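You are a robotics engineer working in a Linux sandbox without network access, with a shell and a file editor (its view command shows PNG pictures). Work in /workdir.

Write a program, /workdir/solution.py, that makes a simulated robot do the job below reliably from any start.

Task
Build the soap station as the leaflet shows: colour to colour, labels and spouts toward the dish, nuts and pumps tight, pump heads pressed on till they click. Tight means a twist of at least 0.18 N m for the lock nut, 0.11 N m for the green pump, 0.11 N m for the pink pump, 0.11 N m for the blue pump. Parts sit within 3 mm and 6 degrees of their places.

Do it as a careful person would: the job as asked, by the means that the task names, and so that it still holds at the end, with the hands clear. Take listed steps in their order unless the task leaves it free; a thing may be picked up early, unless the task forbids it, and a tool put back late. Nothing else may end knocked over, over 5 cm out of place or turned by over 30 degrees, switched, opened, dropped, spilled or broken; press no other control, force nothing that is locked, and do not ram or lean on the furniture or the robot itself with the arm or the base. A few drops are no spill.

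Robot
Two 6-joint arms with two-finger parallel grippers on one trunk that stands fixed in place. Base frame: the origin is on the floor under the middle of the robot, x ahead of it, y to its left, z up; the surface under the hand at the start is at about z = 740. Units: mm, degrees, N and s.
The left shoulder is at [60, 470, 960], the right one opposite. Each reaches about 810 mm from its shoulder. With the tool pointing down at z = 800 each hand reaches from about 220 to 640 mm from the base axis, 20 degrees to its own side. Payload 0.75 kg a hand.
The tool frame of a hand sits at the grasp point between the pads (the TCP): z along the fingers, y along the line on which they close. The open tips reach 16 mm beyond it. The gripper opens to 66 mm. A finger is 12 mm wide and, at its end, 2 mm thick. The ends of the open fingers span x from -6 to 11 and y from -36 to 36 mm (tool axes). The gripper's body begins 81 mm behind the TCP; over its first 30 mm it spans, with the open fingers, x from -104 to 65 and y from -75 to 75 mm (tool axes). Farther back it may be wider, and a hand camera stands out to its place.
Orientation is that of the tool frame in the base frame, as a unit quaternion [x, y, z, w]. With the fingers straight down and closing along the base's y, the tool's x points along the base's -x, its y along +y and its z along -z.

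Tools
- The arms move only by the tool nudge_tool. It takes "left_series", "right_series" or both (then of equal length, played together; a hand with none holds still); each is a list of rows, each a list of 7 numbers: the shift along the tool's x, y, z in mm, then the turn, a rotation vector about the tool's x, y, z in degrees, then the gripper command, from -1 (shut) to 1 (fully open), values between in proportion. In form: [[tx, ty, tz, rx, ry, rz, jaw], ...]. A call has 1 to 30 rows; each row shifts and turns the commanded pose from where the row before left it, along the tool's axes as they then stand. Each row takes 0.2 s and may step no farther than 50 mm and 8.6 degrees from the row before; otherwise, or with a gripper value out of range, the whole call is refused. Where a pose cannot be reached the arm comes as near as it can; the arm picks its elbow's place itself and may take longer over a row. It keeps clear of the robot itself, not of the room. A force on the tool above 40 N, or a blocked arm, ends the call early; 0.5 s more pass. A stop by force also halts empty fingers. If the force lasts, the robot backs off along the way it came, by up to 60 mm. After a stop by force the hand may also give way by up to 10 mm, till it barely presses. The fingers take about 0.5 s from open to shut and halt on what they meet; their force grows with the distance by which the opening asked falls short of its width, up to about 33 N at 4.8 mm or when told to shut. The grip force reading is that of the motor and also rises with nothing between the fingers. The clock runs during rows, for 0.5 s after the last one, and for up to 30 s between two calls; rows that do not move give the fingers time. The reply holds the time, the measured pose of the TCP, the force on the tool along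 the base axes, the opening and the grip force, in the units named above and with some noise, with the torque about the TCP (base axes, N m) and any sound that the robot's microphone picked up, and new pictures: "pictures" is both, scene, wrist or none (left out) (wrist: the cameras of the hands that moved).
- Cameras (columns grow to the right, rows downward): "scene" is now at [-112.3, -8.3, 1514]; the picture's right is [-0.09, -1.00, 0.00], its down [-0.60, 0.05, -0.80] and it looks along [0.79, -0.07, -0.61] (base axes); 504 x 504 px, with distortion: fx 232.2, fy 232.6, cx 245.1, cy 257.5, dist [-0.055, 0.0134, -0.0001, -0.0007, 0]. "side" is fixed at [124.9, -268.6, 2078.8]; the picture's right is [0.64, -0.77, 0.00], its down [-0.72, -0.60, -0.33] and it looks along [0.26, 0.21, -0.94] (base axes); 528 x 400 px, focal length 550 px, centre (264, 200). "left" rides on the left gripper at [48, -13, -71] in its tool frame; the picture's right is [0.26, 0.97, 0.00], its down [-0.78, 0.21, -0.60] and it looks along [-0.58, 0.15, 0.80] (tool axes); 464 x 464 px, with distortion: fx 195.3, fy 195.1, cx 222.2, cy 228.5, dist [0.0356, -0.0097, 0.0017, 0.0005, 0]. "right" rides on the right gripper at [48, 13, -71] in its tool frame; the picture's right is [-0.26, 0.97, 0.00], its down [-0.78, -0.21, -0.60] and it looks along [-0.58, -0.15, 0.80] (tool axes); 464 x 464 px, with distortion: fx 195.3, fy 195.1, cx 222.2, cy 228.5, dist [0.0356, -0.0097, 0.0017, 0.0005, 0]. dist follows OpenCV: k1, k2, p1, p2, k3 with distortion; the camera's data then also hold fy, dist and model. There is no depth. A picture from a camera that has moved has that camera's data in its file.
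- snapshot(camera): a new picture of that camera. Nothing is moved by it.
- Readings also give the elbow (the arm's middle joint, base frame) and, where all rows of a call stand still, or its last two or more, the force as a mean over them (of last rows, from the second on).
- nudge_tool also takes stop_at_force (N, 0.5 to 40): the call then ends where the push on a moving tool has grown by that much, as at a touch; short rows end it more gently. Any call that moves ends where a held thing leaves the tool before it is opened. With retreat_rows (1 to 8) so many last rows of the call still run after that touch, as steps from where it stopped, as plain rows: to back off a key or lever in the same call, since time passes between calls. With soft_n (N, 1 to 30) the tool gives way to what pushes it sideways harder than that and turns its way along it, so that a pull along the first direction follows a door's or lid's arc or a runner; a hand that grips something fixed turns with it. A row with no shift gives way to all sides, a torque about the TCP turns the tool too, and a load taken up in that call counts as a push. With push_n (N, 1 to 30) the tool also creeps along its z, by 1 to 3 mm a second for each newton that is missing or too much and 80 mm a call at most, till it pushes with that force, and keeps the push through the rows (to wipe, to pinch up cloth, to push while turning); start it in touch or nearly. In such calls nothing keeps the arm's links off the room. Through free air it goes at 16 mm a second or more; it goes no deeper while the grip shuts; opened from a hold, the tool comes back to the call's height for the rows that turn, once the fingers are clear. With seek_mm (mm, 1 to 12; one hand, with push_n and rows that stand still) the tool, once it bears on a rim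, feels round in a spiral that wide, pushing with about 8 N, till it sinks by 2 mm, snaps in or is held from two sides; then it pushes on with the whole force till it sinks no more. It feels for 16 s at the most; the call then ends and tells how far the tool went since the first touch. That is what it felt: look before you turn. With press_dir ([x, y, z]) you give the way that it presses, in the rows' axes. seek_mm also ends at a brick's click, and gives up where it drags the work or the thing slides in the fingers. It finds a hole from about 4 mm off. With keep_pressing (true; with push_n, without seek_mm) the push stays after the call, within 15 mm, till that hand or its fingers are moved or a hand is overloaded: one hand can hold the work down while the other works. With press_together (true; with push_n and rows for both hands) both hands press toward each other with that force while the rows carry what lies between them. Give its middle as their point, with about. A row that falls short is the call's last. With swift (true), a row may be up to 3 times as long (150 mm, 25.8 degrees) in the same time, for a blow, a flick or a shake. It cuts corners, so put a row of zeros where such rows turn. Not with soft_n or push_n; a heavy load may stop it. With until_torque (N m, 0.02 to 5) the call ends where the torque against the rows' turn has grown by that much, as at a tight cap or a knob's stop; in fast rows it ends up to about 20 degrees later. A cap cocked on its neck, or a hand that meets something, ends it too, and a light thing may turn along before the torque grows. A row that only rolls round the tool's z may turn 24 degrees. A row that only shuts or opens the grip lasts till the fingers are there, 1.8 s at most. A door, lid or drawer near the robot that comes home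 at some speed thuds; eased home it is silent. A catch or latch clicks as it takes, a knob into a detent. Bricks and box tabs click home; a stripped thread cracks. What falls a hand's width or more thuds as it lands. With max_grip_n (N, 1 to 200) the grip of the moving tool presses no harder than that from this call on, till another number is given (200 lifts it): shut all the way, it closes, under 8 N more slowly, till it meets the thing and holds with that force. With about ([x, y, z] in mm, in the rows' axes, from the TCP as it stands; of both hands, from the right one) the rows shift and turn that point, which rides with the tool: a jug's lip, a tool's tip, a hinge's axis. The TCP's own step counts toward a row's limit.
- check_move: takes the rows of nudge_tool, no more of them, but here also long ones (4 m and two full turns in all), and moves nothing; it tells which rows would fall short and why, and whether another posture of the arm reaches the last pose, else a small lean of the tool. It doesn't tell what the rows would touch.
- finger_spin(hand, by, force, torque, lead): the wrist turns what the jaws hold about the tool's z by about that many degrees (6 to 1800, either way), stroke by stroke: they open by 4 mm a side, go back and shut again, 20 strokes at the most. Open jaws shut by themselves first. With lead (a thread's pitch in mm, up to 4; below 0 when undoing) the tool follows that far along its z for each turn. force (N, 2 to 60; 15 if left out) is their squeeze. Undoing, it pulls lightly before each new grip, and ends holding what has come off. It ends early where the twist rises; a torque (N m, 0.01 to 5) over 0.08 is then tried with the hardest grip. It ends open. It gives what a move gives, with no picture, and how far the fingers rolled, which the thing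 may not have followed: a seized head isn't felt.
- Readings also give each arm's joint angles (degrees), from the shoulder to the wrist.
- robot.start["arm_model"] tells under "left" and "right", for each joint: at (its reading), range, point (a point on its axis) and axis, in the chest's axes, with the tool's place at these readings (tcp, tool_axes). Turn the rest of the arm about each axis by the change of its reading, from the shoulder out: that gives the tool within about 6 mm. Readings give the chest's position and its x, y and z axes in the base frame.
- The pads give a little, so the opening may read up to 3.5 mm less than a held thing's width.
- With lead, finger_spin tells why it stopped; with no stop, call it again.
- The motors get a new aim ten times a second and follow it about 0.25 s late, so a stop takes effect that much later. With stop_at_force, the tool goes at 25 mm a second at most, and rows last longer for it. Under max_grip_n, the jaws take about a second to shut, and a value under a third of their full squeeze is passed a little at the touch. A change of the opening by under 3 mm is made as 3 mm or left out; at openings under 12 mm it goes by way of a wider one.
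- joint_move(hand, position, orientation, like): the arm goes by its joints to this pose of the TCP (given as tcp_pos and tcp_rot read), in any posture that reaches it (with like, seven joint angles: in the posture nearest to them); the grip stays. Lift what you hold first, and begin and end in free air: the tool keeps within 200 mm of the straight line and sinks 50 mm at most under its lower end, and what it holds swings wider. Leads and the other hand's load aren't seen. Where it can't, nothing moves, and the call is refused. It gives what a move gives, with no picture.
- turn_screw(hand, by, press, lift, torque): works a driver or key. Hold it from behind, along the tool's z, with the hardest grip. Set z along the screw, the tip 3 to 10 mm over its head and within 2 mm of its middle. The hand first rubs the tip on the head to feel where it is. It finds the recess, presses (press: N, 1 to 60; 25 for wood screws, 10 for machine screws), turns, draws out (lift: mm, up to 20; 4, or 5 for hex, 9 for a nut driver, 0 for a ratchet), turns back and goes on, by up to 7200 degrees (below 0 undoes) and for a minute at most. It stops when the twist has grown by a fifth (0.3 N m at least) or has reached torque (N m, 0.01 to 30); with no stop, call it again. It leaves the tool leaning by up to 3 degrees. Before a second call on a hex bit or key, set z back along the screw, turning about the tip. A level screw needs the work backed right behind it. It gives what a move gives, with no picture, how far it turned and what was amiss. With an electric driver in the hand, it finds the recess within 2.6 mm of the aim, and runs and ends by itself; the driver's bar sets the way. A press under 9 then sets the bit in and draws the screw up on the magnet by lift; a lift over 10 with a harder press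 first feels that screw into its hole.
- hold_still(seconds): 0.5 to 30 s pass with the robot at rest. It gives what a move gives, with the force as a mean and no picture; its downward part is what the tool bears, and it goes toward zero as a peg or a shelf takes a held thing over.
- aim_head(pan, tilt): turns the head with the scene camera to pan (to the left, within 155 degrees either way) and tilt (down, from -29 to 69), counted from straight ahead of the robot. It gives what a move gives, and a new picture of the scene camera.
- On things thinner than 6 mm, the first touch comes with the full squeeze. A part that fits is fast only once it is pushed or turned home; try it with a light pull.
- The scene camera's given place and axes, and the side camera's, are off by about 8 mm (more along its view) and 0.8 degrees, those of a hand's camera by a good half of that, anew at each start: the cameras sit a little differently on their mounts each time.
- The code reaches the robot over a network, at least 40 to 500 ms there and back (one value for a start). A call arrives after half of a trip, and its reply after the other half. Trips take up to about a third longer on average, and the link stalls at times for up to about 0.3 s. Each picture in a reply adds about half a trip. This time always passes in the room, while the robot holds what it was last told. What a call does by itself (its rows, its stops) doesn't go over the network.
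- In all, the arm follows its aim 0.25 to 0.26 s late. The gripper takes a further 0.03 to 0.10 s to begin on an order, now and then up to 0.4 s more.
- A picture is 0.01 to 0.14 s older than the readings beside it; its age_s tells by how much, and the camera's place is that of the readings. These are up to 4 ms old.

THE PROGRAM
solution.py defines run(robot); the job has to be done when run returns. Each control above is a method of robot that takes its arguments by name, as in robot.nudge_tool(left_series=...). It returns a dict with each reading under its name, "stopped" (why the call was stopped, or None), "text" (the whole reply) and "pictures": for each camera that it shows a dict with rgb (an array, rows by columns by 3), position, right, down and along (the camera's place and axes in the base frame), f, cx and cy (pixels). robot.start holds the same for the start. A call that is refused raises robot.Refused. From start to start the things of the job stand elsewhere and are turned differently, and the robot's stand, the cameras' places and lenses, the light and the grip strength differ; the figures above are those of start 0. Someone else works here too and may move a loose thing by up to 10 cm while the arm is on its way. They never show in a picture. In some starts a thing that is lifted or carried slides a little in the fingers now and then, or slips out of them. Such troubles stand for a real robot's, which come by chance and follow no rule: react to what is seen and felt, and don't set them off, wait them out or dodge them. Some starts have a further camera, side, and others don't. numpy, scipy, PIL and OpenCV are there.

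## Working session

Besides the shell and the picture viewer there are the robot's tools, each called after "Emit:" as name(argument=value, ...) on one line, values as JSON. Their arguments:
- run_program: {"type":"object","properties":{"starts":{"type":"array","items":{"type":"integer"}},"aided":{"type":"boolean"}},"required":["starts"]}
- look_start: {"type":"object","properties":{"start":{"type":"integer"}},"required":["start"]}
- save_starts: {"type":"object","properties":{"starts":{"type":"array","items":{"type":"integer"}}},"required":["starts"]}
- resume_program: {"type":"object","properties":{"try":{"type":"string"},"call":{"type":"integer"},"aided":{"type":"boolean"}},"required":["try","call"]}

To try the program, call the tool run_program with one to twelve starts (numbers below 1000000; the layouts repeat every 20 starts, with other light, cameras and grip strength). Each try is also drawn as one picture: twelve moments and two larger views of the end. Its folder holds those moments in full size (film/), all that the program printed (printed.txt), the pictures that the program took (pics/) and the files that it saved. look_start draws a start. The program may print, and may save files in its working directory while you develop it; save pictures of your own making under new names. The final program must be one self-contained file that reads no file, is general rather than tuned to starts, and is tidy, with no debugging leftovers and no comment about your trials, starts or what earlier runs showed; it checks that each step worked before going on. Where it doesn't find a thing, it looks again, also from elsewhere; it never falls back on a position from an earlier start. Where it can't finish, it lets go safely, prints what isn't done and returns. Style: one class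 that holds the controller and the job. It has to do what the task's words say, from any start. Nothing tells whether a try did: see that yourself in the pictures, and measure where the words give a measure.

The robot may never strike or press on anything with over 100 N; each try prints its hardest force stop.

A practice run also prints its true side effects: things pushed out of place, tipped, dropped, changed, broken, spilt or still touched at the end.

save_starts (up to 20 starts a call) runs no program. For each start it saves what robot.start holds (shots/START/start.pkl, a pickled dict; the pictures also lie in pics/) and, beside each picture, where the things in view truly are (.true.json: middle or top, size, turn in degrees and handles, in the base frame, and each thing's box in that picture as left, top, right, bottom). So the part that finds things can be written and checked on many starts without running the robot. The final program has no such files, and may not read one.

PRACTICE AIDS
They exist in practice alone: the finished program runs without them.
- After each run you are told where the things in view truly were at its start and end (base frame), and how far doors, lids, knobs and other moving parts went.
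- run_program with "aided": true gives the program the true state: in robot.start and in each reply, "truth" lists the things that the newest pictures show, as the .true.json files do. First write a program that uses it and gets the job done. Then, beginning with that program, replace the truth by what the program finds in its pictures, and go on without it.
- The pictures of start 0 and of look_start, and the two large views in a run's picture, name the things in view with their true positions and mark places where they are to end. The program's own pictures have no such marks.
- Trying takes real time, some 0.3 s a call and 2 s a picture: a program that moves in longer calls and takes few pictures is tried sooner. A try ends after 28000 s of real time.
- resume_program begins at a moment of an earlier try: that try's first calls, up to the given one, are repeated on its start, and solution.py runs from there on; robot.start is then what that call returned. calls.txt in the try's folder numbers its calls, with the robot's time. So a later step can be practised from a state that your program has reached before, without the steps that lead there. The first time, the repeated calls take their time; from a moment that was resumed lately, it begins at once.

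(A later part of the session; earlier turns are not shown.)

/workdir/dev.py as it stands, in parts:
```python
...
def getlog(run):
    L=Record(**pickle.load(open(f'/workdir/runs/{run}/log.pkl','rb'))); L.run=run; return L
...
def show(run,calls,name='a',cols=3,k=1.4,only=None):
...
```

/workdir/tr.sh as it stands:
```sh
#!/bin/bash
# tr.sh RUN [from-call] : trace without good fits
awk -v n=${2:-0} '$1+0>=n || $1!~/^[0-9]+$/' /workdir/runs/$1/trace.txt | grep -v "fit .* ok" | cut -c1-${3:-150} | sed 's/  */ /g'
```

Emit:
resume_program(try="014_start14", call=189)

```text
start 14: the program ran to its end; ended at 570 s after 8 calls; force stops 0; side effects: ss bar is still touched; picture: runs/017_start14/film.png
truly, at the start (base frame, mm): soap station stand middle [427.0, -15.0, 800.0], turned 13.0 degrees; drip dish middle [376.0, -200.0, 752.0], turned 0.0 degrees; drip grid middle [376.0, -275.0, 754.0], turned 0.0 degrees; lock bar middle [426.0, -347.0, 760.0], turned 0.0 degrees; green pump bottle middle [462.0, 201.0, 800.0], turned -90.0 degrees; pink pump bottle middle [462.0, 349.0, 800.0], turned -90.0 degrees; blue pump bottle middle [462.0, 275.0, 800.0], turned -90.0 degrees; lock nut middle [517.0, -211.0, 753.0], turned 86.0 degrees; lock nut middle [495.0, -259.0, 753.0], turned 79.0 degrees; green pump middle [390.0, 275.0, 802.0], turned -90.0 degrees; green pump head middle [317.0, 200.0, 753.0], turned -25.0 degrees; pink pump middle [390.0, 201.0, 802.0], turned -90.0 degrees; pink pump head middle [317.0, 274.0, 753.0], turned -25.0 degrees; blue pump middle [390.0, 349.0, 802.0], turned -90.0 degrees; blue pump head middle [317.0, 348.0, 753.0], turned -25.0 degrees; pump bottle tray middle [426.0, 275.0, 779.0], turned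 -90.0 degrees
truly, at the end (base frame, mm): soap station stand middle [426.0, -16.0, 800.0], turned 13.0 degrees; drip dish middle [433.0, -49.0, 760.0], turned 13.0 degrees; drip grid middle [433.0, -48.0, 766.0], turned -167.0 degrees; lock bar middle [419.0, 18.0, 841.0], turned -167.0 degrees; green pump bottle middle [362.0, 6.0, 808.0], turned 13.0 degrees; pink pump bottle middle [418.0, 18.0, 808.0], turned 13.0 degrees; blue pump bottle middle [473.0, 31.0, 808.0], turned 13.0 degrees; lock nut middle [517.0, -211.0, 753.0], turned 86.0 degrees; lock nut middle [315.0, -6.0, 862.0], turned 130.0 degrees; green pump middle [390.0, 275.0, 802.0], turned -90.0 degrees; green pump head middle [317.0, 200.0, 753.0], turned -25.0 degrees; pink pump middle [390.0, 201.0, 802.0], turned -90.0 degrees; pink pump head middle [317.0, 274.0, 753.0], turned -25.0 degrees; blue pump middle [390.0, 349.0, 802.0], turned -90.0 degrees; blue pump head middle [317.0, 348.0, 753.0], turned -25.0 degrees; pump bottle tray middle [426.0, 275.0, 779.0], turned -90.0 degrees
```

```bash
cd /workdir && ./tr.sh 017_start14 0 700
```

```text
189 0.0 start [ 0.76 -2.17 14.96 -0.59 -0.58 0.08]
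190 356.1 STOPPED nudge_tool stopped in row 2 (right hand): it sank and bears again, or is held from two sides; the commanded pose is now the measured one
190 356.1 nudge_tool {'the right tool went since the first touch': [-0.6, -0.4, -6.8]}
190 356.1 seek [ 0.86 -1.39 8.17 -0.59 -0.92 -0.05] right_force: [-0.3, -1.8, 1.1] | right_mean force: [0.56, 0.43, 8.36] | right_ft_torque: [0.06, -0.13, -0.02] | right_grip_width: 23.7 | right_grip_force: 30.0 | the right tool went since the first touch: [-0.6, -0.4, -6.8] | stopped in row 2 (right hand): it sank and bears again, or is held from two sides; the commanded pose is now the measured one
191 357.1 fit nut 2 BAD share 0.42 n 19 off 0.3 [-0. -0. 0.1 0. 0. 0. ]
191 357.1 seen [ 1.06 -1.23 8.2 -0.59 -1.03 -0.05]
191 357.1 ===== sought
192 426.6 STOPPED finger_spin the arm has no room for the strokes
192 426.6 finger_spin {'fingers rolled': 289.0, 'strokes': 5}
192 426.6 spin [ 1.7 -1.78 -1.96 2.74 0.19 -173.25] right_force: [-2.9, -4.6, 2.6] | right_mean force: [-2.68, -3.87, 3.65] | right_ft_torque: [0.08, -0.1, 0.13] | right_grip_width: 23.0 | right_grip_force: 30.2 | fingers rolled: 289.0 | strokes: 5 | stopped: the arm has no room for the strokes
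193 428.0 seen [ 1.29 -2.07 11.27 1.22 5.01 -173.14] tool [ 1.73 -2.78 16.91] [ 61.4 52.48 54.21 0.16 71.67 175.17]
194 494.0 finger_spin {'fingers rolled': 3.0, 'strokes': 3}
194 494.0 spin [ 1.29 -2.07 11.27 1.22 5.01 -173.14] right_force: [-2.4, -3.7, 0.0] | right_mean force: [-2.09, -3.21, 0.61] | right_ft_torque: [0.1, -0.02, 0.04] | right_grip_width: 65.9 | right_grip_force: 0.0 | fingers rolled: 3.0 | strokes: 3
195 495.0 seen [ 2.1 -1.61 10.91 1.42 5.56 -174.29] tool [ 1.38 -3.07 23.92] [ 61.09 52.21 53.31 1.04 73.04 165.75]
196 568.6 finger_spin {'fingers rolled': 3.0, 'strokes': 3}
196 568.6 spin [ 2.1 -1.61 10.91 1.42 5.56 -174.29] right_force: [-5.1, -2.2, 4.2] | right_mean force: [-3.55, -2.24, 4.54] | right_ft_torque: [0.12, -0.09, -0.08] | right_grip_width: 65.3 | right_grip_force: 0.0 | fingers rolled: 3.0 | strokes: 3
197 569.6 seen [ 1.86 -1.5 10.37 1.29 6.3 -174.23] tool [ 9.21 -2.79 18.67] [ 61.19 54.09 50.96 2.75 74.31 175.12]
197 569.6 cpu 1
```

```bash
cd /workdir && python -c "
from dev import *
show('017_start14',[191,193,195,197],k=1.5,cols=2)
L=getlog('017_start14')
print(L.calls[189][2]['right_joint angles'],L.calls[190][2]['text'][-600:]);print(L.calls[191][2]['text'][-900:])
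"
```

```text
[61.7, 39.8, 0.0, 66.1, -0.7, 72.1, 2.4] .2, -20.3, 0.0, 116.5, -0.7, 84.5, -8.6]
left_elbow: [12.0, 462.1, 1261.9]
right_tcp_pos: [314.5, -1.7, 870.8]
right_tcp_rot: [-0.495, 0.868, 0.006, 0.017]
right_force: [-1.1, -1.8, -0.7]
right_mean force: [-0.92, -1.35, -0.66]
right_ft_torque: [0.08, -0.1, -0.06]
right_grip_width: 23.7
right_grip_force: 30.5
right_joint angles: [61.7, 39.8, 0.0, 66.1, -0.5, 72.2, 2.4]
right_elbow: [172.9, -261.0, 1153.0]
right joints allow a turn about the tool's z of: [170.0, -170.0]
chest position: [0.0, 0.1, 960.1]
chest axes: [[1.0, 0.0, 0.0], [0.0, 1.0, 0.0], [0.0, 0.0, 1.0]]
head pan, tilt: [-0.7, 57.7]
time_s: 426.6
left_tcp_pos: [304.0, 512.1, 1030.3]
left_tcp_rot: [-0.004, 1.0, 0.005, -0.006]
left_force: [0.5, 0.4, -0.2]
left_mean force: [0.1, 0.04, -0.08]
left_ft_torque: [0.0, -0.02, 0.03]
left_grip_width: 32.6
left_grip_force: 0.0
left_joint angles: [-9.2, -20.3, 0.0, 116.5, -0.7, 84.5, -8.6]
left_elbow: [12.0, 462.1, 1261.9]
right_tcp_pos: [316.0, 0.7, 860.6]
right_tcp_rot: [0.838, 0.546, 0.012, -0.007]
right_force: [-2.9, -4.6, 2.6]
right_mean force: [-2.68, -3.87, 3.65]
right_ft_torque: [0.08, -0.1, 0.13]
right_grip_width: 23.0
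right_grip_force: 30.2
right_joint angles: [61.5, 41.3, 0.0, 65.4, 0.1, 71.6, 175.1]
right_elbow: [175.8, -257.0, 1146.1]
chest position: [0.0, 0.1, 960.1]
chest axes: [[1.0, 0.0, 0.0], [0.0, 1.0, 0.0], [0.0, 0.0, 1.0]]
head pan, tilt: [-0.7, 57.7]
fingers rolled: 289.0
strokes: 5
stopped: the arm has no room for the strokes
```

View /workdir/v/a.png

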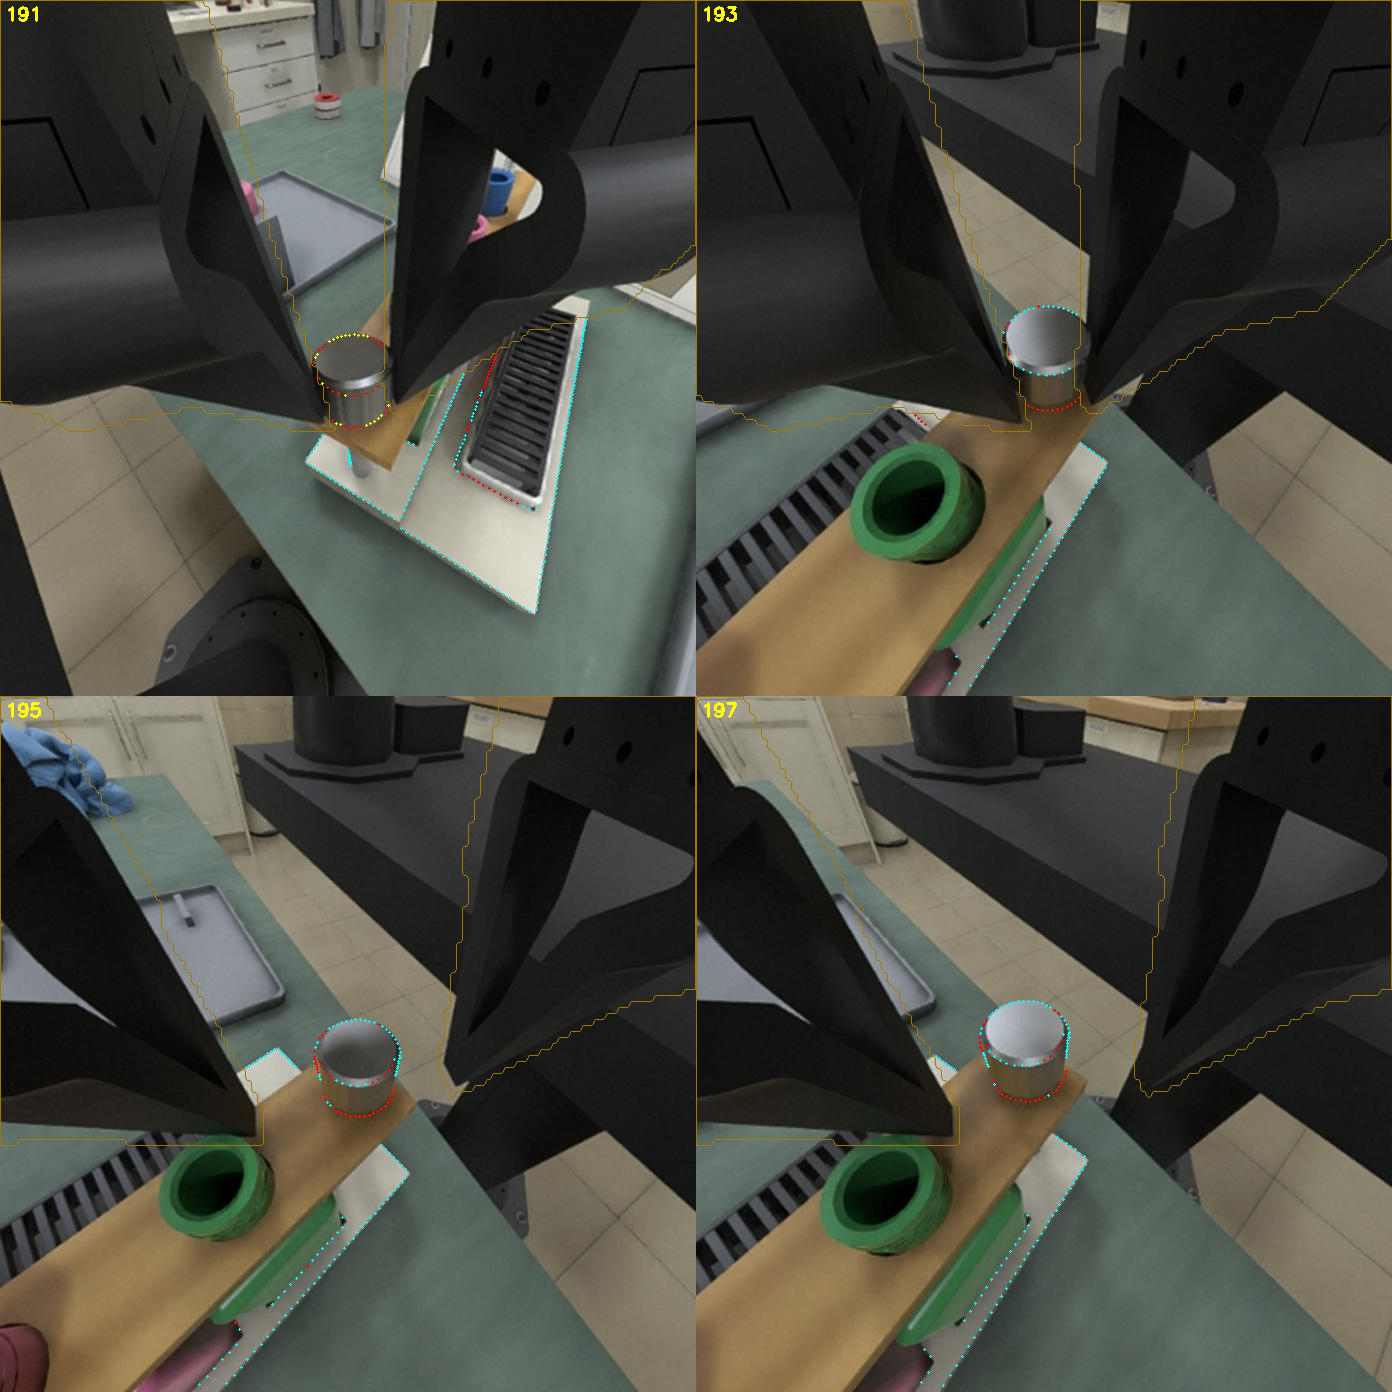

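```bash
cd /workdir; wc -l src/* *.py; cat src/a_geom.py src/b_vision.py
```

```text
   122 src/a_geom.py
   282 src/b_vision.py
   116 src/c_things.py
    85 src/d_arm.py
   281 src/e_core.py
   138 src/f_handle.py
    12 a1.py
    23 a2.py
    17 a3.py
     9 a4.py
    41 a5.py
     9 build.py
    86 dev.py
   127 dev_tail.py
    21 fake.py
    26 kin.py
    32 m1.py
  1180 solution.py
    17 t1.py
     7 t10.py
    14 t11.py
    11 t12.py
    18 t13.py
     7 t14.py
    36 t2.py
     9 t3.py
    13 t4.py
     4 t5.py
     5 t6.py
    20 t7.py
    13 t8.py
    11 t9.py
    36 tools.py
    29 x1.py
    20 x2.py
     9 x3.py
    18 x4.py
    38 x5.py
    15 x6.py
  2957 total
import functools
import itertools
from types import SimpleNamespace as Record

import cv2
import numpy as np
from scipy.spatial import ConvexHull
from scipy.spatial.transform import Rotation

# ---------------------------------------------------------------- geometry (mm, degrees)

X, Y, Z = np.eye(3)
ORIGIN = np.zeros(3)
RAD = np.pi / 180
inv = np.linalg.inv
norm = np.linalg.norm


def unit(v):
    v = np.asarray(v, float)
    return v / (norm(v, axis=-1, keepdims=True) + 1e-12)


def wrap(angle, period=360):
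    return (angle + period / 2) % period - period / 2


def frame(rotation=np.eye(3), position=(0, 0, 0)):
    pose = np.eye(4)
    pose[:3, :3], pose[:3, 3] = rotation, position
    return pose


def shift(x=0, y=0, z=0):
    return frame(position=(x, y, z))


def turn(axis, angle=1):
    return frame(cv2.Rodrigues(np.asarray(axis, float) * (angle * RAD))[0])


def twist(v):
    """The small motion [shift, rotation vector] as a pose."""
    return shift(*v[:3]) @ turn(v[3:])


def untwist(pose):
    return np.r_[pose[:3, 3], Rotation.from_matrix(pose[:3, :3]).as_rotvec(degrees=True)]


def upright(x, y, z, yaw=0):
    return shift(x, y, z) @ turn(Z, yaw)


def yaw_of(pose):
    return np.arctan2(pose[1, 0] - pose[0, 1], pose[0, 0] + pose[1, 1]) / RAD


def bearing(v):
    return np.arctan2(v[1], v[0]) / RAD


def heading(angle):
    return np.array([np.cos(angle * RAD), np.sin(angle * RAD), 0])


def angle_between(a, b):
    return np.arccos(np.clip(unit(a) @ unit(b), -1, 1)) / RAD


def place(pose, points):
    return np.asarray(points, float) @ pose[:3, :3].T + pose[:3, 3]


def adjoint(pose):
    """Carries a small motion from a frame's own axes to those that the frame is given in."""
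    a = np.zeros((6, 6))
    a[:3, :3] = a[3:, 3:] = pose[:3, :3]
    a[:3, 3:] = np.cross(pose[:3, 3], pose[:3, :3].T).T * RAD
    return a


def spread(sigmas, pose=np.eye(4)):
    """Covariance of small motions with these deviations along and about the axes of pose."""
    a = adjoint(pose) * np.asarray(sigmas, float)
    return a @ a.T


# ---------------------------------------------------------------- the arms' kinematics

UPPER_ARM, FOREARM, HAND = 305.9, 300.0, 199.75
AXES = (2, 1, 1, 2, 1, 2)


def links(shoulder, q):
    """The frames after each of the six joints, and that of the tool."""
    steps = (turn(Z, q[0]), turn(Y, q[1]), shift(z=UPPER_ARM) @ turn(Y, q[2]),
             shift(z=FOREARM) @ turn(Z, q[3]), turn(Y, q[4]), turn(Z, q[5]), shift(z=HAND))
    return list(itertools.accumulate(steps, np.matmul, initial=shift(*shoulder)))[1:]


def forward(shoulder, q):
    return links(shoulder, q)[-1]


def jacobian(shoulder, q):
    """The small motions of the tool, in the base frame, that a degree of each joint makes."""
    return np.array([adjoint(link)[:, 3 + axis] for link, axis in zip(links(shoulder, q), AXES)]).T


def inverse(shoulder, tool):
    """Joint angles for one tool pose or an array of them; out of reach, the elbow comes out straight."""
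    x, y, z = np.moveaxis(tool[..., :3, 3] - tool[..., :3, 2] * HAND - shoulder, -1, 0)
    bend = np.arccos(np.clip((x * x + y * y + z * z - UPPER_ARM ** 2 - FOREARM ** 2) / (2 * UPPER_ARM * FOREARM), -1, 1))
    lean = np.arctan2(np.hypot(x, y), z) - np.arctan2(FOREARM * np.sin(bend), UPPER_ARM + FOREARM * np.cos(bend))
    yaw = np.arctan2(y, x)
    (cy, sy), (cp, sp) = ((np.cos(a)[..., None], np.sin(a)[..., None]) for a in (yaw, lean + bend))
    u, v, w = np.moveaxis(tool[..., :3, :3], -2, 0)
    u, v = cy * u + sy * v, cy * v - sy * u
    u, w = cp * u - sp * w, cp * w + sp * u
    return np.stack([yaw, lean, bend, np.arctan2(v[..., 2], u[..., 2]),
                     np.arccos(np.clip(w[..., 2], -1, 1)), np.arctan2(w[..., 1], -w[..., 0])], -1) / RAD

# ---------------------------------------------------------------- outlines of things
# An outline is a table of samples along a thing's edges. Each has a point, the edge's direction,
# the normals of the two faces that meet there, the radius of the rounding between them, and the
# colour contrast that is expected across it: against the background, and between the two faces.

PLANES = 14
NONE = (0, 0, 0, 0)
BRIGHT = (1 / 75, 1 / 75, 1 / 75, 0)
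FAINT = (1 / 40, 1 / 40, 1 / 40, 0)
DARK = (-1 / 50, -1 / 50, -1 / 50, 0)
EITHER = (1 / 50, 1 / 50, 1 / 50, 1)
WOOD = (1 / 25, 0, -1 / 25, 0)
HUE = {'green': (-1 / 22, 1 / 15, -1 / 47, 0), 'pink': (1 / 22, -1 / 22, 0, 0), 'blue': (-1 / 22, 0, 1 / 22, 0)}


def edge(a, b, face, other, outer, crease=NONE, radius=0.0, step=3.0):
    a, b = np.array(a, float), np.array(b, float)
    count = max(1, round(norm(b - a) / step))
    points = a + np.outer((np.arange(count) + 0.5) / count, b - a)
    return np.c_[points, np.tile(np.r_[unit(b - a), face, other, radius, outer, crease], (count, 1))]


def ring(centre, radius, face, outer, crease=NONE, hole=False, rounding=0.0, step=2.5):
    """The rim of a disc or of a hole in a face that looks up (face 1) or down (face -1)."""
    count = max(12, round(2 * np.pi * radius / step))
    rows = []
    for angle in np.arange(count) * 360 / count:
        out = heading(angle)
        wall = -out if hole else out
        rows.append(np.r_[centre + out * radius - rounding * (wall + face * Z), np.cross(Z, out),
                          face * Z, wall, rounding, outer, crease])
    return np.array(rows)


def rectangle(x, y, z, face, outer, crease=NONE, hole=False, radius=0.0, corner=1.5, step=3.0):
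    """The rim of a rectangular face or of a hole in a face; x and y are its extents."""
    s, rows = -1 if hole else 1, []
    for side, i in ((-1, 0), (1, 1)):
        level, across, along = z - face * radius, y[i] - side * s * radius, x[i] - side * s * radius
        rows.append(edge((x[0] + corner, across, level), (x[1] - corner, across, level),
                         face * Z, side * s * Y, outer, crease, radius, step))
        rows.append(edge((along, y[0] + corner, level), (along, y[1] - corner, level),
                         face * Z, side * s * X, outer, crease, radius, step))
    return np.vstack(rows)


def corners(x, y, z, outer, radius=0.0, step=3.0):
    """The four upright edges of a box."""
    return np.vstack([edge((x[i] - a * radius, y[j] - b * radius, z[0]), (x[i] - a * radius, y[j] - b * radius, z[1]),
                           a * X, b * Y, outer, NONE, radius, step)
                      for (i, a), (j, b) in itertools.product(((0, -1), (1, 1)), repeat=2)])


def barrel(x, y, z, radius, outer, step=2.5):
    """The sides of an upright cylinder."""
    return corners((x - radius, x + radius), (y - radius, y + radius), z, outer, radius, step)


def solid(points):
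    """The convex body round these points: its corners, its bounding planes and samples of its skin."""
    hull = ConvexHull(np.array(points, float))
    planes = np.unique(hull.equations.round(3), axis=0)
    skin = []
    for triangle in hull.points[hull.simplices]:
        count = int(np.ptp(triangle, axis=0).max() / 4) + 1
        a, b = np.nonzero(np.tri(count + 1)[::-1])
        skin.append(np.c_[a, b, count - a - b] @ triangle / count)
    skin = np.vstack(skin)
    return Record(corners=hull.points[hull.vertices], planes=np.resize(planes, (PLANES, 4)),
                  skin=skin[np.unique((skin / 3.5).round(), axis=0, return_index=True)[1]])


def box(x, y, z):
    return solid(list(itertools.product(x, y, z)))


def cylinder(x, y, z, radius):
    return solid([heading(angle) * radius + (x, y, level) for angle in range(0, 360, 30) for level in z])


def shape(edges, solids, **traits):
    corners, skin = (np.vstack([getattr(body, part) for body in solids]) for part in ('corners', 'skin'))
    centre = (corners.min(0) + corners.max(0)) / 2
    return Record(edges=np.vstack(edges), planes=np.array([body.planes for body in solids]), corners=corners,
                  skin=skin, centre=centre, size=norm(corners - centre, axis=1).max(), **traits)


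def distances(planes, points):
    """How far each point lies outside the nearest of these solids, at least; below zero inside."""
    return (planes[..., :3] @ points.T + planes[..., 3:]).max(1).min(0)


def hidden(planes, points, eye, grow=-1.2):
    """Which of the points lie behind one of these solids, seen from the eye."""
    start = planes[..., :3] @ points.T + planes[..., 3:] - grow
    fall = start - (planes[..., :3] @ eye + planes[..., 3] - grow)[..., None] + 1e-9
    enter, leave = np.where(fall > 0, start / fall, 0).max(1), np.where(fall < 0, start / fall, 1).min(1)
    return (np.minimum(leave, 1) > np.maximum(enter, 0)).any(0)


def visible_edges(model, eye):
    """Point, direction, inward direction and contrast of the samples that show from the eye."""
    e = model.edges
    centre, along, face, other, radius = e[:, :3], e[:, 3:6], e[:, 6:9], e[:, 9:12], e[:, 12:13]
    sight = unit(eye - centre)
    first, second = (face * sight).sum(1) > 0, (other * sight).sum(1) > 0
    outer = first != second
    out = unit(np.cross(along, sight))
    out *= np.sign((out * (face + other)).sum(1, keepdims=True))
    points = centre + radius * np.where(outer[:, None], out, unit(face + other))
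    inward = np.where(outer[:, None], -out, -other)
    cue = np.where(outer[:, None], e[:, 13:17], e[:, 17:21])
    keep = (first | second) & cue.any(1)
    keep[keep] = ~hidden(model.planes, points[keep], eye)
    return points[keep], along[keep], inward[keep], cue[keep]


# ---------------------------------------------------------------- pictures

GAMMA = 2.2


def make_view(picture):
    fy = picture.get('fy', picture['f'])
    axes = Rotation.from_matrix(np.array([picture['right'], picture['down'], picture['along']]).T).as_matrix()
    rgb = np.asarray(picture['rgb'], np.float32)
    return Record(rgb=rgb, light=cv2.GaussianBlur((rgb / 255) ** GAMMA, (0, 0), 0.6), blurred={},
                  pose=frame(axes, picture['position']), covered=np.zeros(rgb.shape[:2], np.float32),
                  matrix=np.array([[picture['f'], 0, picture['cx']], [0, fy, picture['cy']], [0, 0, 1]]),
                  dist=np.asarray(picture.get('dist', np.zeros(5)), float), things=[])


def pixels(view, points):
    """Where points, given in the camera's frame, show in the picture."""
    depth = np.maximum(points[..., 2], 1e-3)
    x, y = np.clip(points[..., 0] / depth, -1.6, 1.6), np.clip(points[..., 1] / depth, -1.6, 1.6)
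    k1, k2, p1, p2, k3 = view.dist
    r2 = x * x + y * y
    gain = 1 + r2 * (k1 + r2 * (k2 + r2 * k3))
    u = x * gain + 2 * p1 * x * y + p2 * (r2 + 2 * x * x)
    v = y * gain + p1 * (r2 + 2 * y * y) + 2 * p2 * x * y
    return np.stack([u, v], -1) * view.matrix.diagonal()[:2] + view.matrix[:2, 2]


def rays(view, uv):
    flat = cv2.undistortPoints(np.asarray(uv, float).reshape(-1, 1, 2), view.matrix, view.dist).reshape(-1, 2)
    return np.c_[flat, np.ones(len(flat))]


def on_level(view, uv, z):
    """The points at height z that show at these pixels."""
    ray = rays(view, uv) @ view.pose[:3, :3].T
    return view.pose[:3, 3] + ray * (z - view.pose[2, 3]) / np.minimum(ray[:, 2:], -1e-3)


def lookup(image, uv, outside=None):
    grid = np.asarray(uv, np.float32).reshape(len(uv), -1, 2)
    border = (dict(borderMode=cv2.BORDER_REPLICATE) if outside is None
              else dict(borderMode=cv2.BORDER_CONSTANT, borderValue=(outside,) * 4))
    return cv2.remap(image, grid, None, cv2.INTER_LINEAR, **border).reshape(uv.shape[:-1] + image.shape[2:])


def blurred(view, sigma):
    if sigma not in view.blurred:
        view.blurred[sigma] = cv2.GaussianBlur(view.rgb, (0, 0), sigma)
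    return view.blurred[sigma]


def in_sight(view, points, behind=()):
    """Which points (camera frame) are in the picture and clear of the fingers and of other things."""
    uv = pixels(view, points)
    clear = (points[:, 2] > 10) & (lookup(view.covered, uv, 1) < 0.5)
    clear &= (uv > 3).all(1) & (uv < np.array(view.rgb.shape[1::-1]) - 4).all(1)
    for model, pose in behind:
        centre, back = place(pose, model.centre), inv(pose)
        near = clear & (norm(np.cross(unit(points), centre), axis=1) < model.size + 2)
        if near.any():
            clear[near] = ~hidden(model.planes, place(back, points[near] - 3 * unit(points[near])), back[:3, 3], 0.7)
    return clear


def project_edges(view, model, pose, behind):
    """A model's visible samples in the picture: pixel, inward normal, contrast, and motion per unit twist."""
    points, along, inward, cue = visible_edges(model, inv(pose)[:3, 3])
    if len(points):
        keep = in_sight(view, place(pose, points), behind)
        points, along, inward, cue = points[keep], along[keep], inward[keep], cue[keep]
    if len(points) < 6:
        return None
    uv = pixels(view, place(pose, points))
    slope = np.stack([pixels(view, place(pose, points + 0.1 * axis)) - uv for axis in (X, Y, Z)], -1) / 0.1
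    tangent = np.einsum('nij,nj->ni', slope, along)
    normal = unit(tangent[:, ::-1] * (1, -1))
    normal *= np.sign(np.einsum('ni,nij,nj->n', normal, slope, inward))[:, None]
    motion = np.concatenate([slope, np.cross(points[:, None], slope) * RAD], -1)
    return Record(uv=uv, normal=normal, cue=cue, motion=motion, points=points,
                  weight=np.minimum(norm(tangent, axis=1), 1.0))


def contrast(image, uv, normal, cue, gap):
    """The contrast across the edge at uv (samples by trials), in units of a plain edge."""
    step = normal[:, None] * gap
    value = np.einsum('nkc,nc->nk', lookup(image, uv + step) - lookup(image, uv - step), cue[:, :3])
    return np.where(cue[:, 3:] > 0, np.abs(value), value)


def search_pose(view, model, pose, cov, behind=()):
    """Searches the poses that cov allows for the one whose outline best lies on the picture's edges."""
    rng = np.random.default_rng(0)
    start, root = pose, np.linalg.cholesky(cov + 1e-9 * np.eye(6))
    mean, factor = np.zeros(6), np.eye(6) * 1.2
    for _ in range(7):
        pose = start @ twist(root @ mean)
        seen = project_edges(view, model, pose, behind)
        if seen is None:
            break
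        pick = slice(None, None, len(seen.uv) // 130 + 1)
        motion = seen.motion[pick] @ root
        reach = np.sqrt(((motion @ factor) ** 2).sum((1, 2)).mean())
        if reach < 0.8:
            break
        sigma = float(np.clip(round(reach / 5), 1, 4))
        trials = rng.standard_normal((900, 6)) @ factor.T
        trials[0] = 0
        uv = seen.uv[pick, None] + (motion @ trials.T).transpose(0, 2, 1)
        value = contrast(blurred(view, sigma), uv, seen.normal[pick], seen.cue[pick], 1.2 * sigma)
        value = value / (np.abs(value) + 1) * (1 - lookup(view.covered, uv, 1))
        score = np.average(value, 0, seen.weight[pick]) - 0.004 * ((mean + trials) ** 2).sum(1)
        best = trials[np.argsort(-score)[:25]]
        centre = best[:3].mean(0)
        factor = np.linalg.cholesky(0.6 * (best - centre).T @ (best - centre) / len(best) + 0.05 * factor @ factor.T)
        mean = mean + centre
    return start @ twist(root @ mean)


def find_edges(view, seen, reach):
    """For each sample: how far inward the picture's edge lies (pixels), and how plain it is (0 to 1)."""
    offsets = np.arange(-reach - 1.5, reach + 1.75, 0.5)
    uv = seen.uv[:, None] + offsets[:, None] * seen.normal[:, None]
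    side = seen.normal[:, None, ::-1] * (1, -1)
    light = sum(lookup(view.light, uv + k * side) for k in (-1, 0, 1)) / 3
    inner, outer = light[:, 4:], light[:, :-4]
    seeming, linear = (np.einsum('nkc,nc->nk', step, seen.cue[:, :3]) for step in (
        255 * (inner ** (1 / GAMMA) - outer ** (1 / GAMMA)), inner - outer))
    seeming, linear = (np.where(seen.cue[:, 3:] > 0, np.abs(a), a) for a in (seeming, linear))
    before, mid, after, seeming = linear[:, :-2], linear[:, 1:-1], linear[:, 2:], seeming[:, 1:-1]
    peak = (mid >= before) & (mid > after) & (seeming > 0.2) & (lookup(view.covered, uv[:, 3:-3], 1) < 0.5)
    plain = np.where(peak, seeming / (np.abs(seeming) + 1), 0)
    k = np.argmax(plain * np.exp(-0.5 * (offsets[3:-3] / reach) ** 2), 1)
    before, mid, after, plain = (a[np.arange(len(k)), k] for a in (before, mid, after, plain))
    return offsets[k + 3] + np.clip(0.25 * (after - before) / np.maximum(2 * mid - before - after, 1e-9), -1, 1), plain


def fit_pose(view, model, pose, cov, behind=(), search=True):
    """Fits a model to a picture, from a pose (camera frame) whose covariance is cov (model frame).

    The result tells the pose, its covariance, what the picture alone says of it (info), the share of
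    the outline that was found, and how far the pose lies from the one expected (in deviations).
    """
    expected, prior = pose, inv(cov + 1e-8 * np.eye(6))
    if search:
        pose = search_pose(view, model, pose, cov, behind)
    for reach in (4, 3, 2.5, 2):
        seen = project_edges(view, model, pose, behind)
        if seen is None:
            return Record(pose=expected, cov=cov, info=np.zeros((6, 6)), pull=np.zeros(6), share=0.0, count=0, off=0.0)
        offset, plain = find_edges(view, seen, reach)
        slope = np.einsum('ni,nij->nj', seen.normal, seen.motion)
        away, step = untwist(inv(expected) @ pose), np.zeros(6)
        for _ in range(4):
            miss = offset - slope @ step
            weight = 2 * seen.weight * plain / (1 + (miss / (0.3 * reach)) ** 2) ** 2
            info = (slope.T * weight) @ slope
            step = np.linalg.solve(info + prior, slope.T @ (weight * offset) - prior @ away)
        pose = pose @ twist(step)
    away = untwist(inv(expected) @ pose)
    found = np.minimum(2.5 * plain, 1) * (np.abs(miss) < 1.0)
    return Record(pose=pose, cov=inv(info + prior), info=info, pull=slope.T @ (weight * miss),
                  share=np.average(found, 0, seen.weight), count=(found * seen.weight).sum(),
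                  off=np.sqrt(away @ prior @ away))
```

```bash
cd /workdir; cat src/c_things.py src/d_arm.py
```

```text
# ---------------------------------------------------------------- the gripper and the things of the job

TABLE, TRAY_FLOOR = 740.0, 744.0
TIP = 16.0
COLOURS = ('green', 'pink', 'blue')
POCKETS, POSTS, ROW = dict(zip(COLOURS, (-57.0, 0.0, 57.0))), (-106.0, 106.0), 35.0


def finger_model(side):
    """One finger of the shut gripper, in the tool frame."""
    near, far, heel, root = np.array([(9.8, -0.8, 13.7), (-0.5, -0.8, 13.7), (20.75, 21, -39), (-23.85, 5.3, -55)]) * (1, side, 1)
    ridge, spine = near + np.outer((0.05, 0.7), heel - near), far + np.outer((0.04, 0.8), root - far)
    edges = [edge(*ridge, unit((1, 0, -1)), unit((0.4, 0, 1)), DARK, step=1.5),
             edge(*spine, X, -X - 0.3 * side * Y, DARK, step=1.5),
             edge(near - X, far + X, -Z, Z - side * Y, DARK, step=1.5)]
    cuts = (((-0.5, 9.5), (-0.5, 2), TIP), ((-18.5, 20.5), (4, 21), -39))
    blade = [(x, side * y, z) for xs, ys, z in cuts for x in xs for y in ys]
    return shape(edges, [solid(blade), box((-24, 24), (side * 4, side * 26), (-81, -39))])


def stand_model(zs=97, rt=3.75):
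    edges = [rectangle((-119.8, 119.8), (5.15, 64.85), 32, 1, BRIGHT, BRIGHT),
             edge((-119, -64.85, 18), (119, -64.85, 18), Z, -Y, BRIGHT, BRIGHT),
             rectangle((-76.25, 76.25), (-57.1, -10.8), 18, 1, FAINT, FAINT, hole=True)]
    edges += [rectangle((x - 22.95, x + 22.95), (ROW - 22.95, ROW + 22.95), 32, 1, BRIGHT, BRIGHT, hole=True)
              for x in POCKETS.values()]
    solids = [box((-120, 120), (-65, 65), (4, 12)), box((-120, 120), (-65, -57), (4, 18)),
              box((-120, 120), (-11, 5), (4, 18)), box((-120, 120), (5, 12), (4, 32)), box((-120, 120), (58, 65), (4, 32))]
    for x in POSTS:
        s = np.sign(x)
        edges += [edge((s * 119.8, -64, 18), (s * 119.8, 4, 18), Z, s * X, BRIGHT, BRIGHT),
                  barrel(x, ROW, (36, zs - 2), 6, EITHER), barrel(x, ROW, (zs + 4, 116), rt, EITHER)]
        solids += [box((s * 76.3, s * 120), (-65, 5), (4, 18)), box((s * 80, s * 120), (5, 65), (4, 32)),
                   box((s * 23, s * 34), (5, 65), (4, 32)), cylinder(x, ROW, (32, zs), 6), cylinder(x, ROW, (zs, 119), rt)]
    return shape(edges, solids, period=360)


def dish_model():
    length, width = (-75, 75), (-22, 22)
    return shape([rectangle(length, width, 15.8, 1, BRIGHT, radius=1.2, corner=6),
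                  rectangle((-72.6, 72.6), (-19.6, 19.6), 15.8, 1, FAINT, FAINT, hole=True, corner=5),
                  rectangle(length, width, 0, -1, BRIGHT, radius=3.5, corner=6)],
                 [box(length, width, (0, 16))], period=180)


def grid_model():
    length, edges, solids = (-71, 71), [], [box((-71, 71), (-18, 18), (17, 20))]
    for s in (-1, 1):
        rail = sorted((s * 18, s * 15.6))
        edges += [edge((-70, s * 18, z), (70, s * 18, z), face * Z, s * Y, DARK, step=4) for z, face in ((20, 1), (0, -1))]
        edges += [corners(length, rail, (1, 16), DARK, step=1), edge((s * 71, -18, 20), (s * 71, 18, 20), Z, s * X, EITHER, step=1.5)]
        edges += [edge((s * x, -12, 20), (s * x, 12, 20), Z, s * X, NONE, FAINT, step=8) for x in np.linspace(-67.45, 71, 18)]
        solids.append(box(length, rail, (0, 20)))
    return shape(edges, solids, period=180)


def bar_model():
    length, width = (-118.9, 118.9), (-18.9, 18.9)
    holes = [(x, 12.1) for x in POCKETS.values()] + [(x, 4.75) for x in POSTS]
    return shape([rectangle(length, width, 7.9, 1, WOOD, BRIGHT), rectangle(length, width, 0, -1, WOOD)]
                 + [ring(np.array([x, 0, 7.9]), radius, 1, WOOD, BRIGHT, hole=True) for x, radius in holes],
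                 [box(length, width, (0, 8))], period=180)


def nut_model():
    return shape([ring(Z * 18.6, 12.3, 1, EITHER, rounding=2, step=1.5), ring(ORIGIN, 12.3, -1, EITHER, step=1.5),
                  ring(Z * 18.6, 10.7, 1, NONE, BRIGHT, step=2), barrel(0, 0, (2, 16), 12.3, EITHER, step=1.5)],
                 [cylinder(0, 0, (0, 18.6), 12.3)], period=0)


def bottle_model(colour):
    hue, side = HUE[colour], (-21.85, 21.85)
    return shape([corners(side, side, (5, 78), hue, 3.5), rectangle(side, side, 83.05, 1, hue, radius=3.5, corner=5),
                  rectangle(side, side, 0, -1, hue, radius=3.5, corner=5), barrel(0, 0, (92, 110), 11.05, hue),
                  ring(Z * 112.3, 11.05, 1, hue, rounding=1), ring(Z * 112.3, 7.5, 1, BRIGHT, BRIGHT, hole=True, step=2)],
                 [box((-21.5, 21.5), (-21.5, 21.5), (0, 83)), cylinder(0, 0, (83, 112), 11)], period=90)


def pump_model(colour):
    hue = HUE[colour]
    return shape([ring(Z * 18.4, 15.05, 1, hue, rounding=1.5, step=1.5), ring(ORIGIN, 15.05, -1, hue, step=1.5),
                  barrel(0, 0, (1, 16), 15.05, hue, 1.5), barrel(0, 0, (20, 27), 7.5, EITHER, 1.5),
                  ring(Z * 27.15, 7.5, 1, EITHER), barrel(0, 0, (29, 36), 3.75, EITHER, 1.5),
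                  ring(Z * 38.2, 3.75, 1, EITHER, rounding=1), barrel(0, 0, (-68, -2), 2.5, EITHER, 4)],
                 [cylinder(0, 0, (0, 18.4), 15), cylinder(0, 0, (18, 27), 7.5), cylinder(0, 0, (27, 38), 3.75),
                  cylinder(0, 0, (-70, 0), 2.5)], period=0)


def head_model(colour):
    hue, levels = HUE[colour], ((1, 15.6), (-1, 14))
    spout = [edge((s, -52, z), (s, -13, z), face * Z, s * X, hue, radius=2, step=1.5) for s in (-1, 1) for face, z in levels]
    spout += [edge((-2, -52, z), (2, -52, z), face * Z, -Y, hue, radius=2, step=1.5) for face, z in levels]
    return shape([ring(Z * 17.5, 11.4, 1, hue, rounding=1.5, step=1.5), ring(ORIGIN, 11.4, -1, hue, step=1.5),
                  barrel(0, 0, (1, 15), 11.4, hue, 1.5), *spout],
                 [cylinder(0, 0, (0, 17.5), 11.4), box((-3, 3), (-54, -10), (12, 17.5))], period=360)


def tray_model(rack):
    edges = [rectangle((-134.2, 134.2), (-114, 114), 14.3, 1, EITHER, radius=2, corner=12, step=5)]
    solids = [box((s * 129, s * 134), (-114, 114), (0, 14.5)) for s in (-1, 1)]
    solids += [box((-134, 134), (s * 109, s * 114), (0, 14.5)) for s in (-1, 1)]
    if rack:
        across, along = (-54.4, -18.4), (-97, 97)
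        edges += [rectangle(across, along, 78, 1, EITHER, EITHER), rectangle(across, along, 64, -1, EITHER, corner=10)]
        solids += [box(across, along, (64, 78))] + [box(across, (s * 89, s * 97), (4, 64)) for s in (-1, 1)]
    return shape(edges, solids, period=360 if rack else 180)


@functools.cache
def model_of(name):
    first, *rest = name.split()
    if first in COLOURS:
        return {'bottle': bottle_model, 'pump': pump_model, 'head': head_model}[rest[0]](first)
    if rest == ['tray']:
        return tray_model(first == 'left')
    return {'stand': stand_model, 'dish': dish_model, 'grid': grid_model, 'bar': bar_model, 'nut': nut_model}[first]()
# ---------------------------------------------------------------- what an arm can do

JOINT_LOW, JOINT_HIGH = np.array([-120, -30, 18, -100, 12, -168]), np.array([120, 78, 135, 100, 122, 168])
STIFFNESS = np.array([43, 265, 227, 10.4, 37, 10.4]) * 1000 * RAD * RAD  # N mm of work per square degree
ARM_ERRORS = (0.6, 0.4, 0.4, 2.2, 2.2, 2.2, 4, 4, 5, 0.5, 0.5, 0.5, 5, 5, 6, 0.3, 0.3, 0.3)  # joints, camera, shoulder
FINGERS = {side: finger_model(side) for side in (-1, 1)}
PALM = shape([np.zeros((0, 21))], [box((-28, 28), (-78, 78), (-110, -64)), box((-108, -20), (-29, 29), (-138, -79)),
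                                   box((20, 68), (-29, 29), (-94, -58)), box((-38, 38), (-38, 38), (-225, -105))])
FOREARM_BODY = shape([np.zeros((0, 21))], [cylinder(0, 0, (-FOREARM, 30), 42)])


def sag(q):
    """How far the joints come to rest beyond their aims under the arm's weight."""
    return np.array([0, 0.45 + 1.2 * np.sin(q[1] * RAD), 0.55, 0, 0, 0])


def friction(q):
    """How far an aim has to lead before its joint moves."""
    return np.array([0.26, 0.4 + 0.5 * np.sin(q[1] * RAD), 0.42, 0.1, 0.13, 0.25])


def effort(q):
    """How awkward a posture is; infinite beyond the joints' limits."""
    room = np.minimum(q - JOINT_LOW, JOINT_HIGH - q)
    cost = (np.maximum(1 - room / (10, 10, 27, 60, 25, 30), 0) ** 2) @ (1, 1, 6, 2, 2, 2) + np.abs(q[..., 5]) / 300
    return np.where(room.min(-1) < 0, np.inf, cost)


def pointing(point, yaw, tilt=0.0, lean=0.0):
    """The tool at a point, fingers down, its camera looking toward yaw, its fingers tilted that way too."""
    return upright(*point, yaw) @ turn(X, lean) @ turn(Y, 180 - tilt)


def pinch(point, yaw, tilt=0.0):
    """The tool's pose for holding with the ends of the pads, the fingertips reaching down to a point."""
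    rise = 6 * np.cos(tilt * RAD) + 9.8 * max(np.sin(tilt * RAD), 0)
    return pointing(point + rise * Z, yaw, tilt) @ shift(z=6 - TIP)


def fingers_at(width):
    return [(model, shift(y=side * width / 2)) for side, model in FINGERS.items()]


def blend(a, b, share):
    return a @ twist(untwist(inv(a) @ b) * share)


def eased(steps):
    """The shares of a way after each row, with a gentle start and end."""
    sizes = np.r_[0.4, np.ones(max(int(np.ceil(steps - 0.8)), 0)), 0.4] if steps > 0.4 else np.ones(1)
    return np.cumsum(sizes) / sizes.sum()


def gap_to(points, bodies, limit):
    """The least distance, up to limit, between points and bodies, given as (model, pose)."""
    for model, pose in bodies:
        ends = place(pose, model.corners)
        near = points[points[:, 2] > ends[:, 2].min() - limit]
        near = near[((near > ends.min(0) - limit) & (near < ends.max(0) + limit)).all(1)]
        if len(near):
            limit = min(limit, distances(model.planes, place(inv(pose), near)).min())
        if limit < 0:
            break
    return limit


def grips(width, low, yaws, at=(0, 0), tilts=range(-40, 51, 10), cost=0.0):
    """Ways to hold a thing, in its frame: across this width, with the fingertips low mm above its foot."""
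    return [Record(pose=pinch(np.array([*at, low]), yaw, tilt), width=width, tilt=tilt, cost=cost + (tilt / 40) ** 2)
            for yaw in yaws for tilt in tilts]


ROUND, LENGTHWISE = range(0, 360, 15), (0, 180)
KINDS = {  # lift: how far it has to rise to come free; entry: how far above its seat it meets what takes it
    'stand': Record(lift=10, entry=0, grips=grips(59.7, 20, LENGTHWISE, (0, ROW), cost=0.1)
                    + [grip for x in (-28.5, 28.5) for grip in grips(11.1, 18, (-90, 90), (x, ROW), cost=0.5)]),
    'dish': Record(lift=30, entry=6, grips=grips(44, 7.5, LENGTHWISE)),
    'grid': Record(lift=30, entry=14, grips=grips(36, 12.5, LENGTHWISE)),
    'bottle': Record(lift=35, entry=20, grips=grips(22, 88, ROUND)),
    'bar': Record(lift=40, entry=27.5, grips=grips(37.8, 0, LENGTHWISE)),
    'nut': Record(lift=30, entry=14, grips=grips(24.6, 3, ROUND)),
    'pump': Record(lift=95, entry=85, grips=grips(30, 3, ROUND)),
    'head': Record(lift=30, entry=11, grips=grips(22.8, 3, (-120, -105, -90, -75, -60))
                   + grips(22.8, 3, (60, 75, 90, 105, 120), cost=0.5)),
}
```

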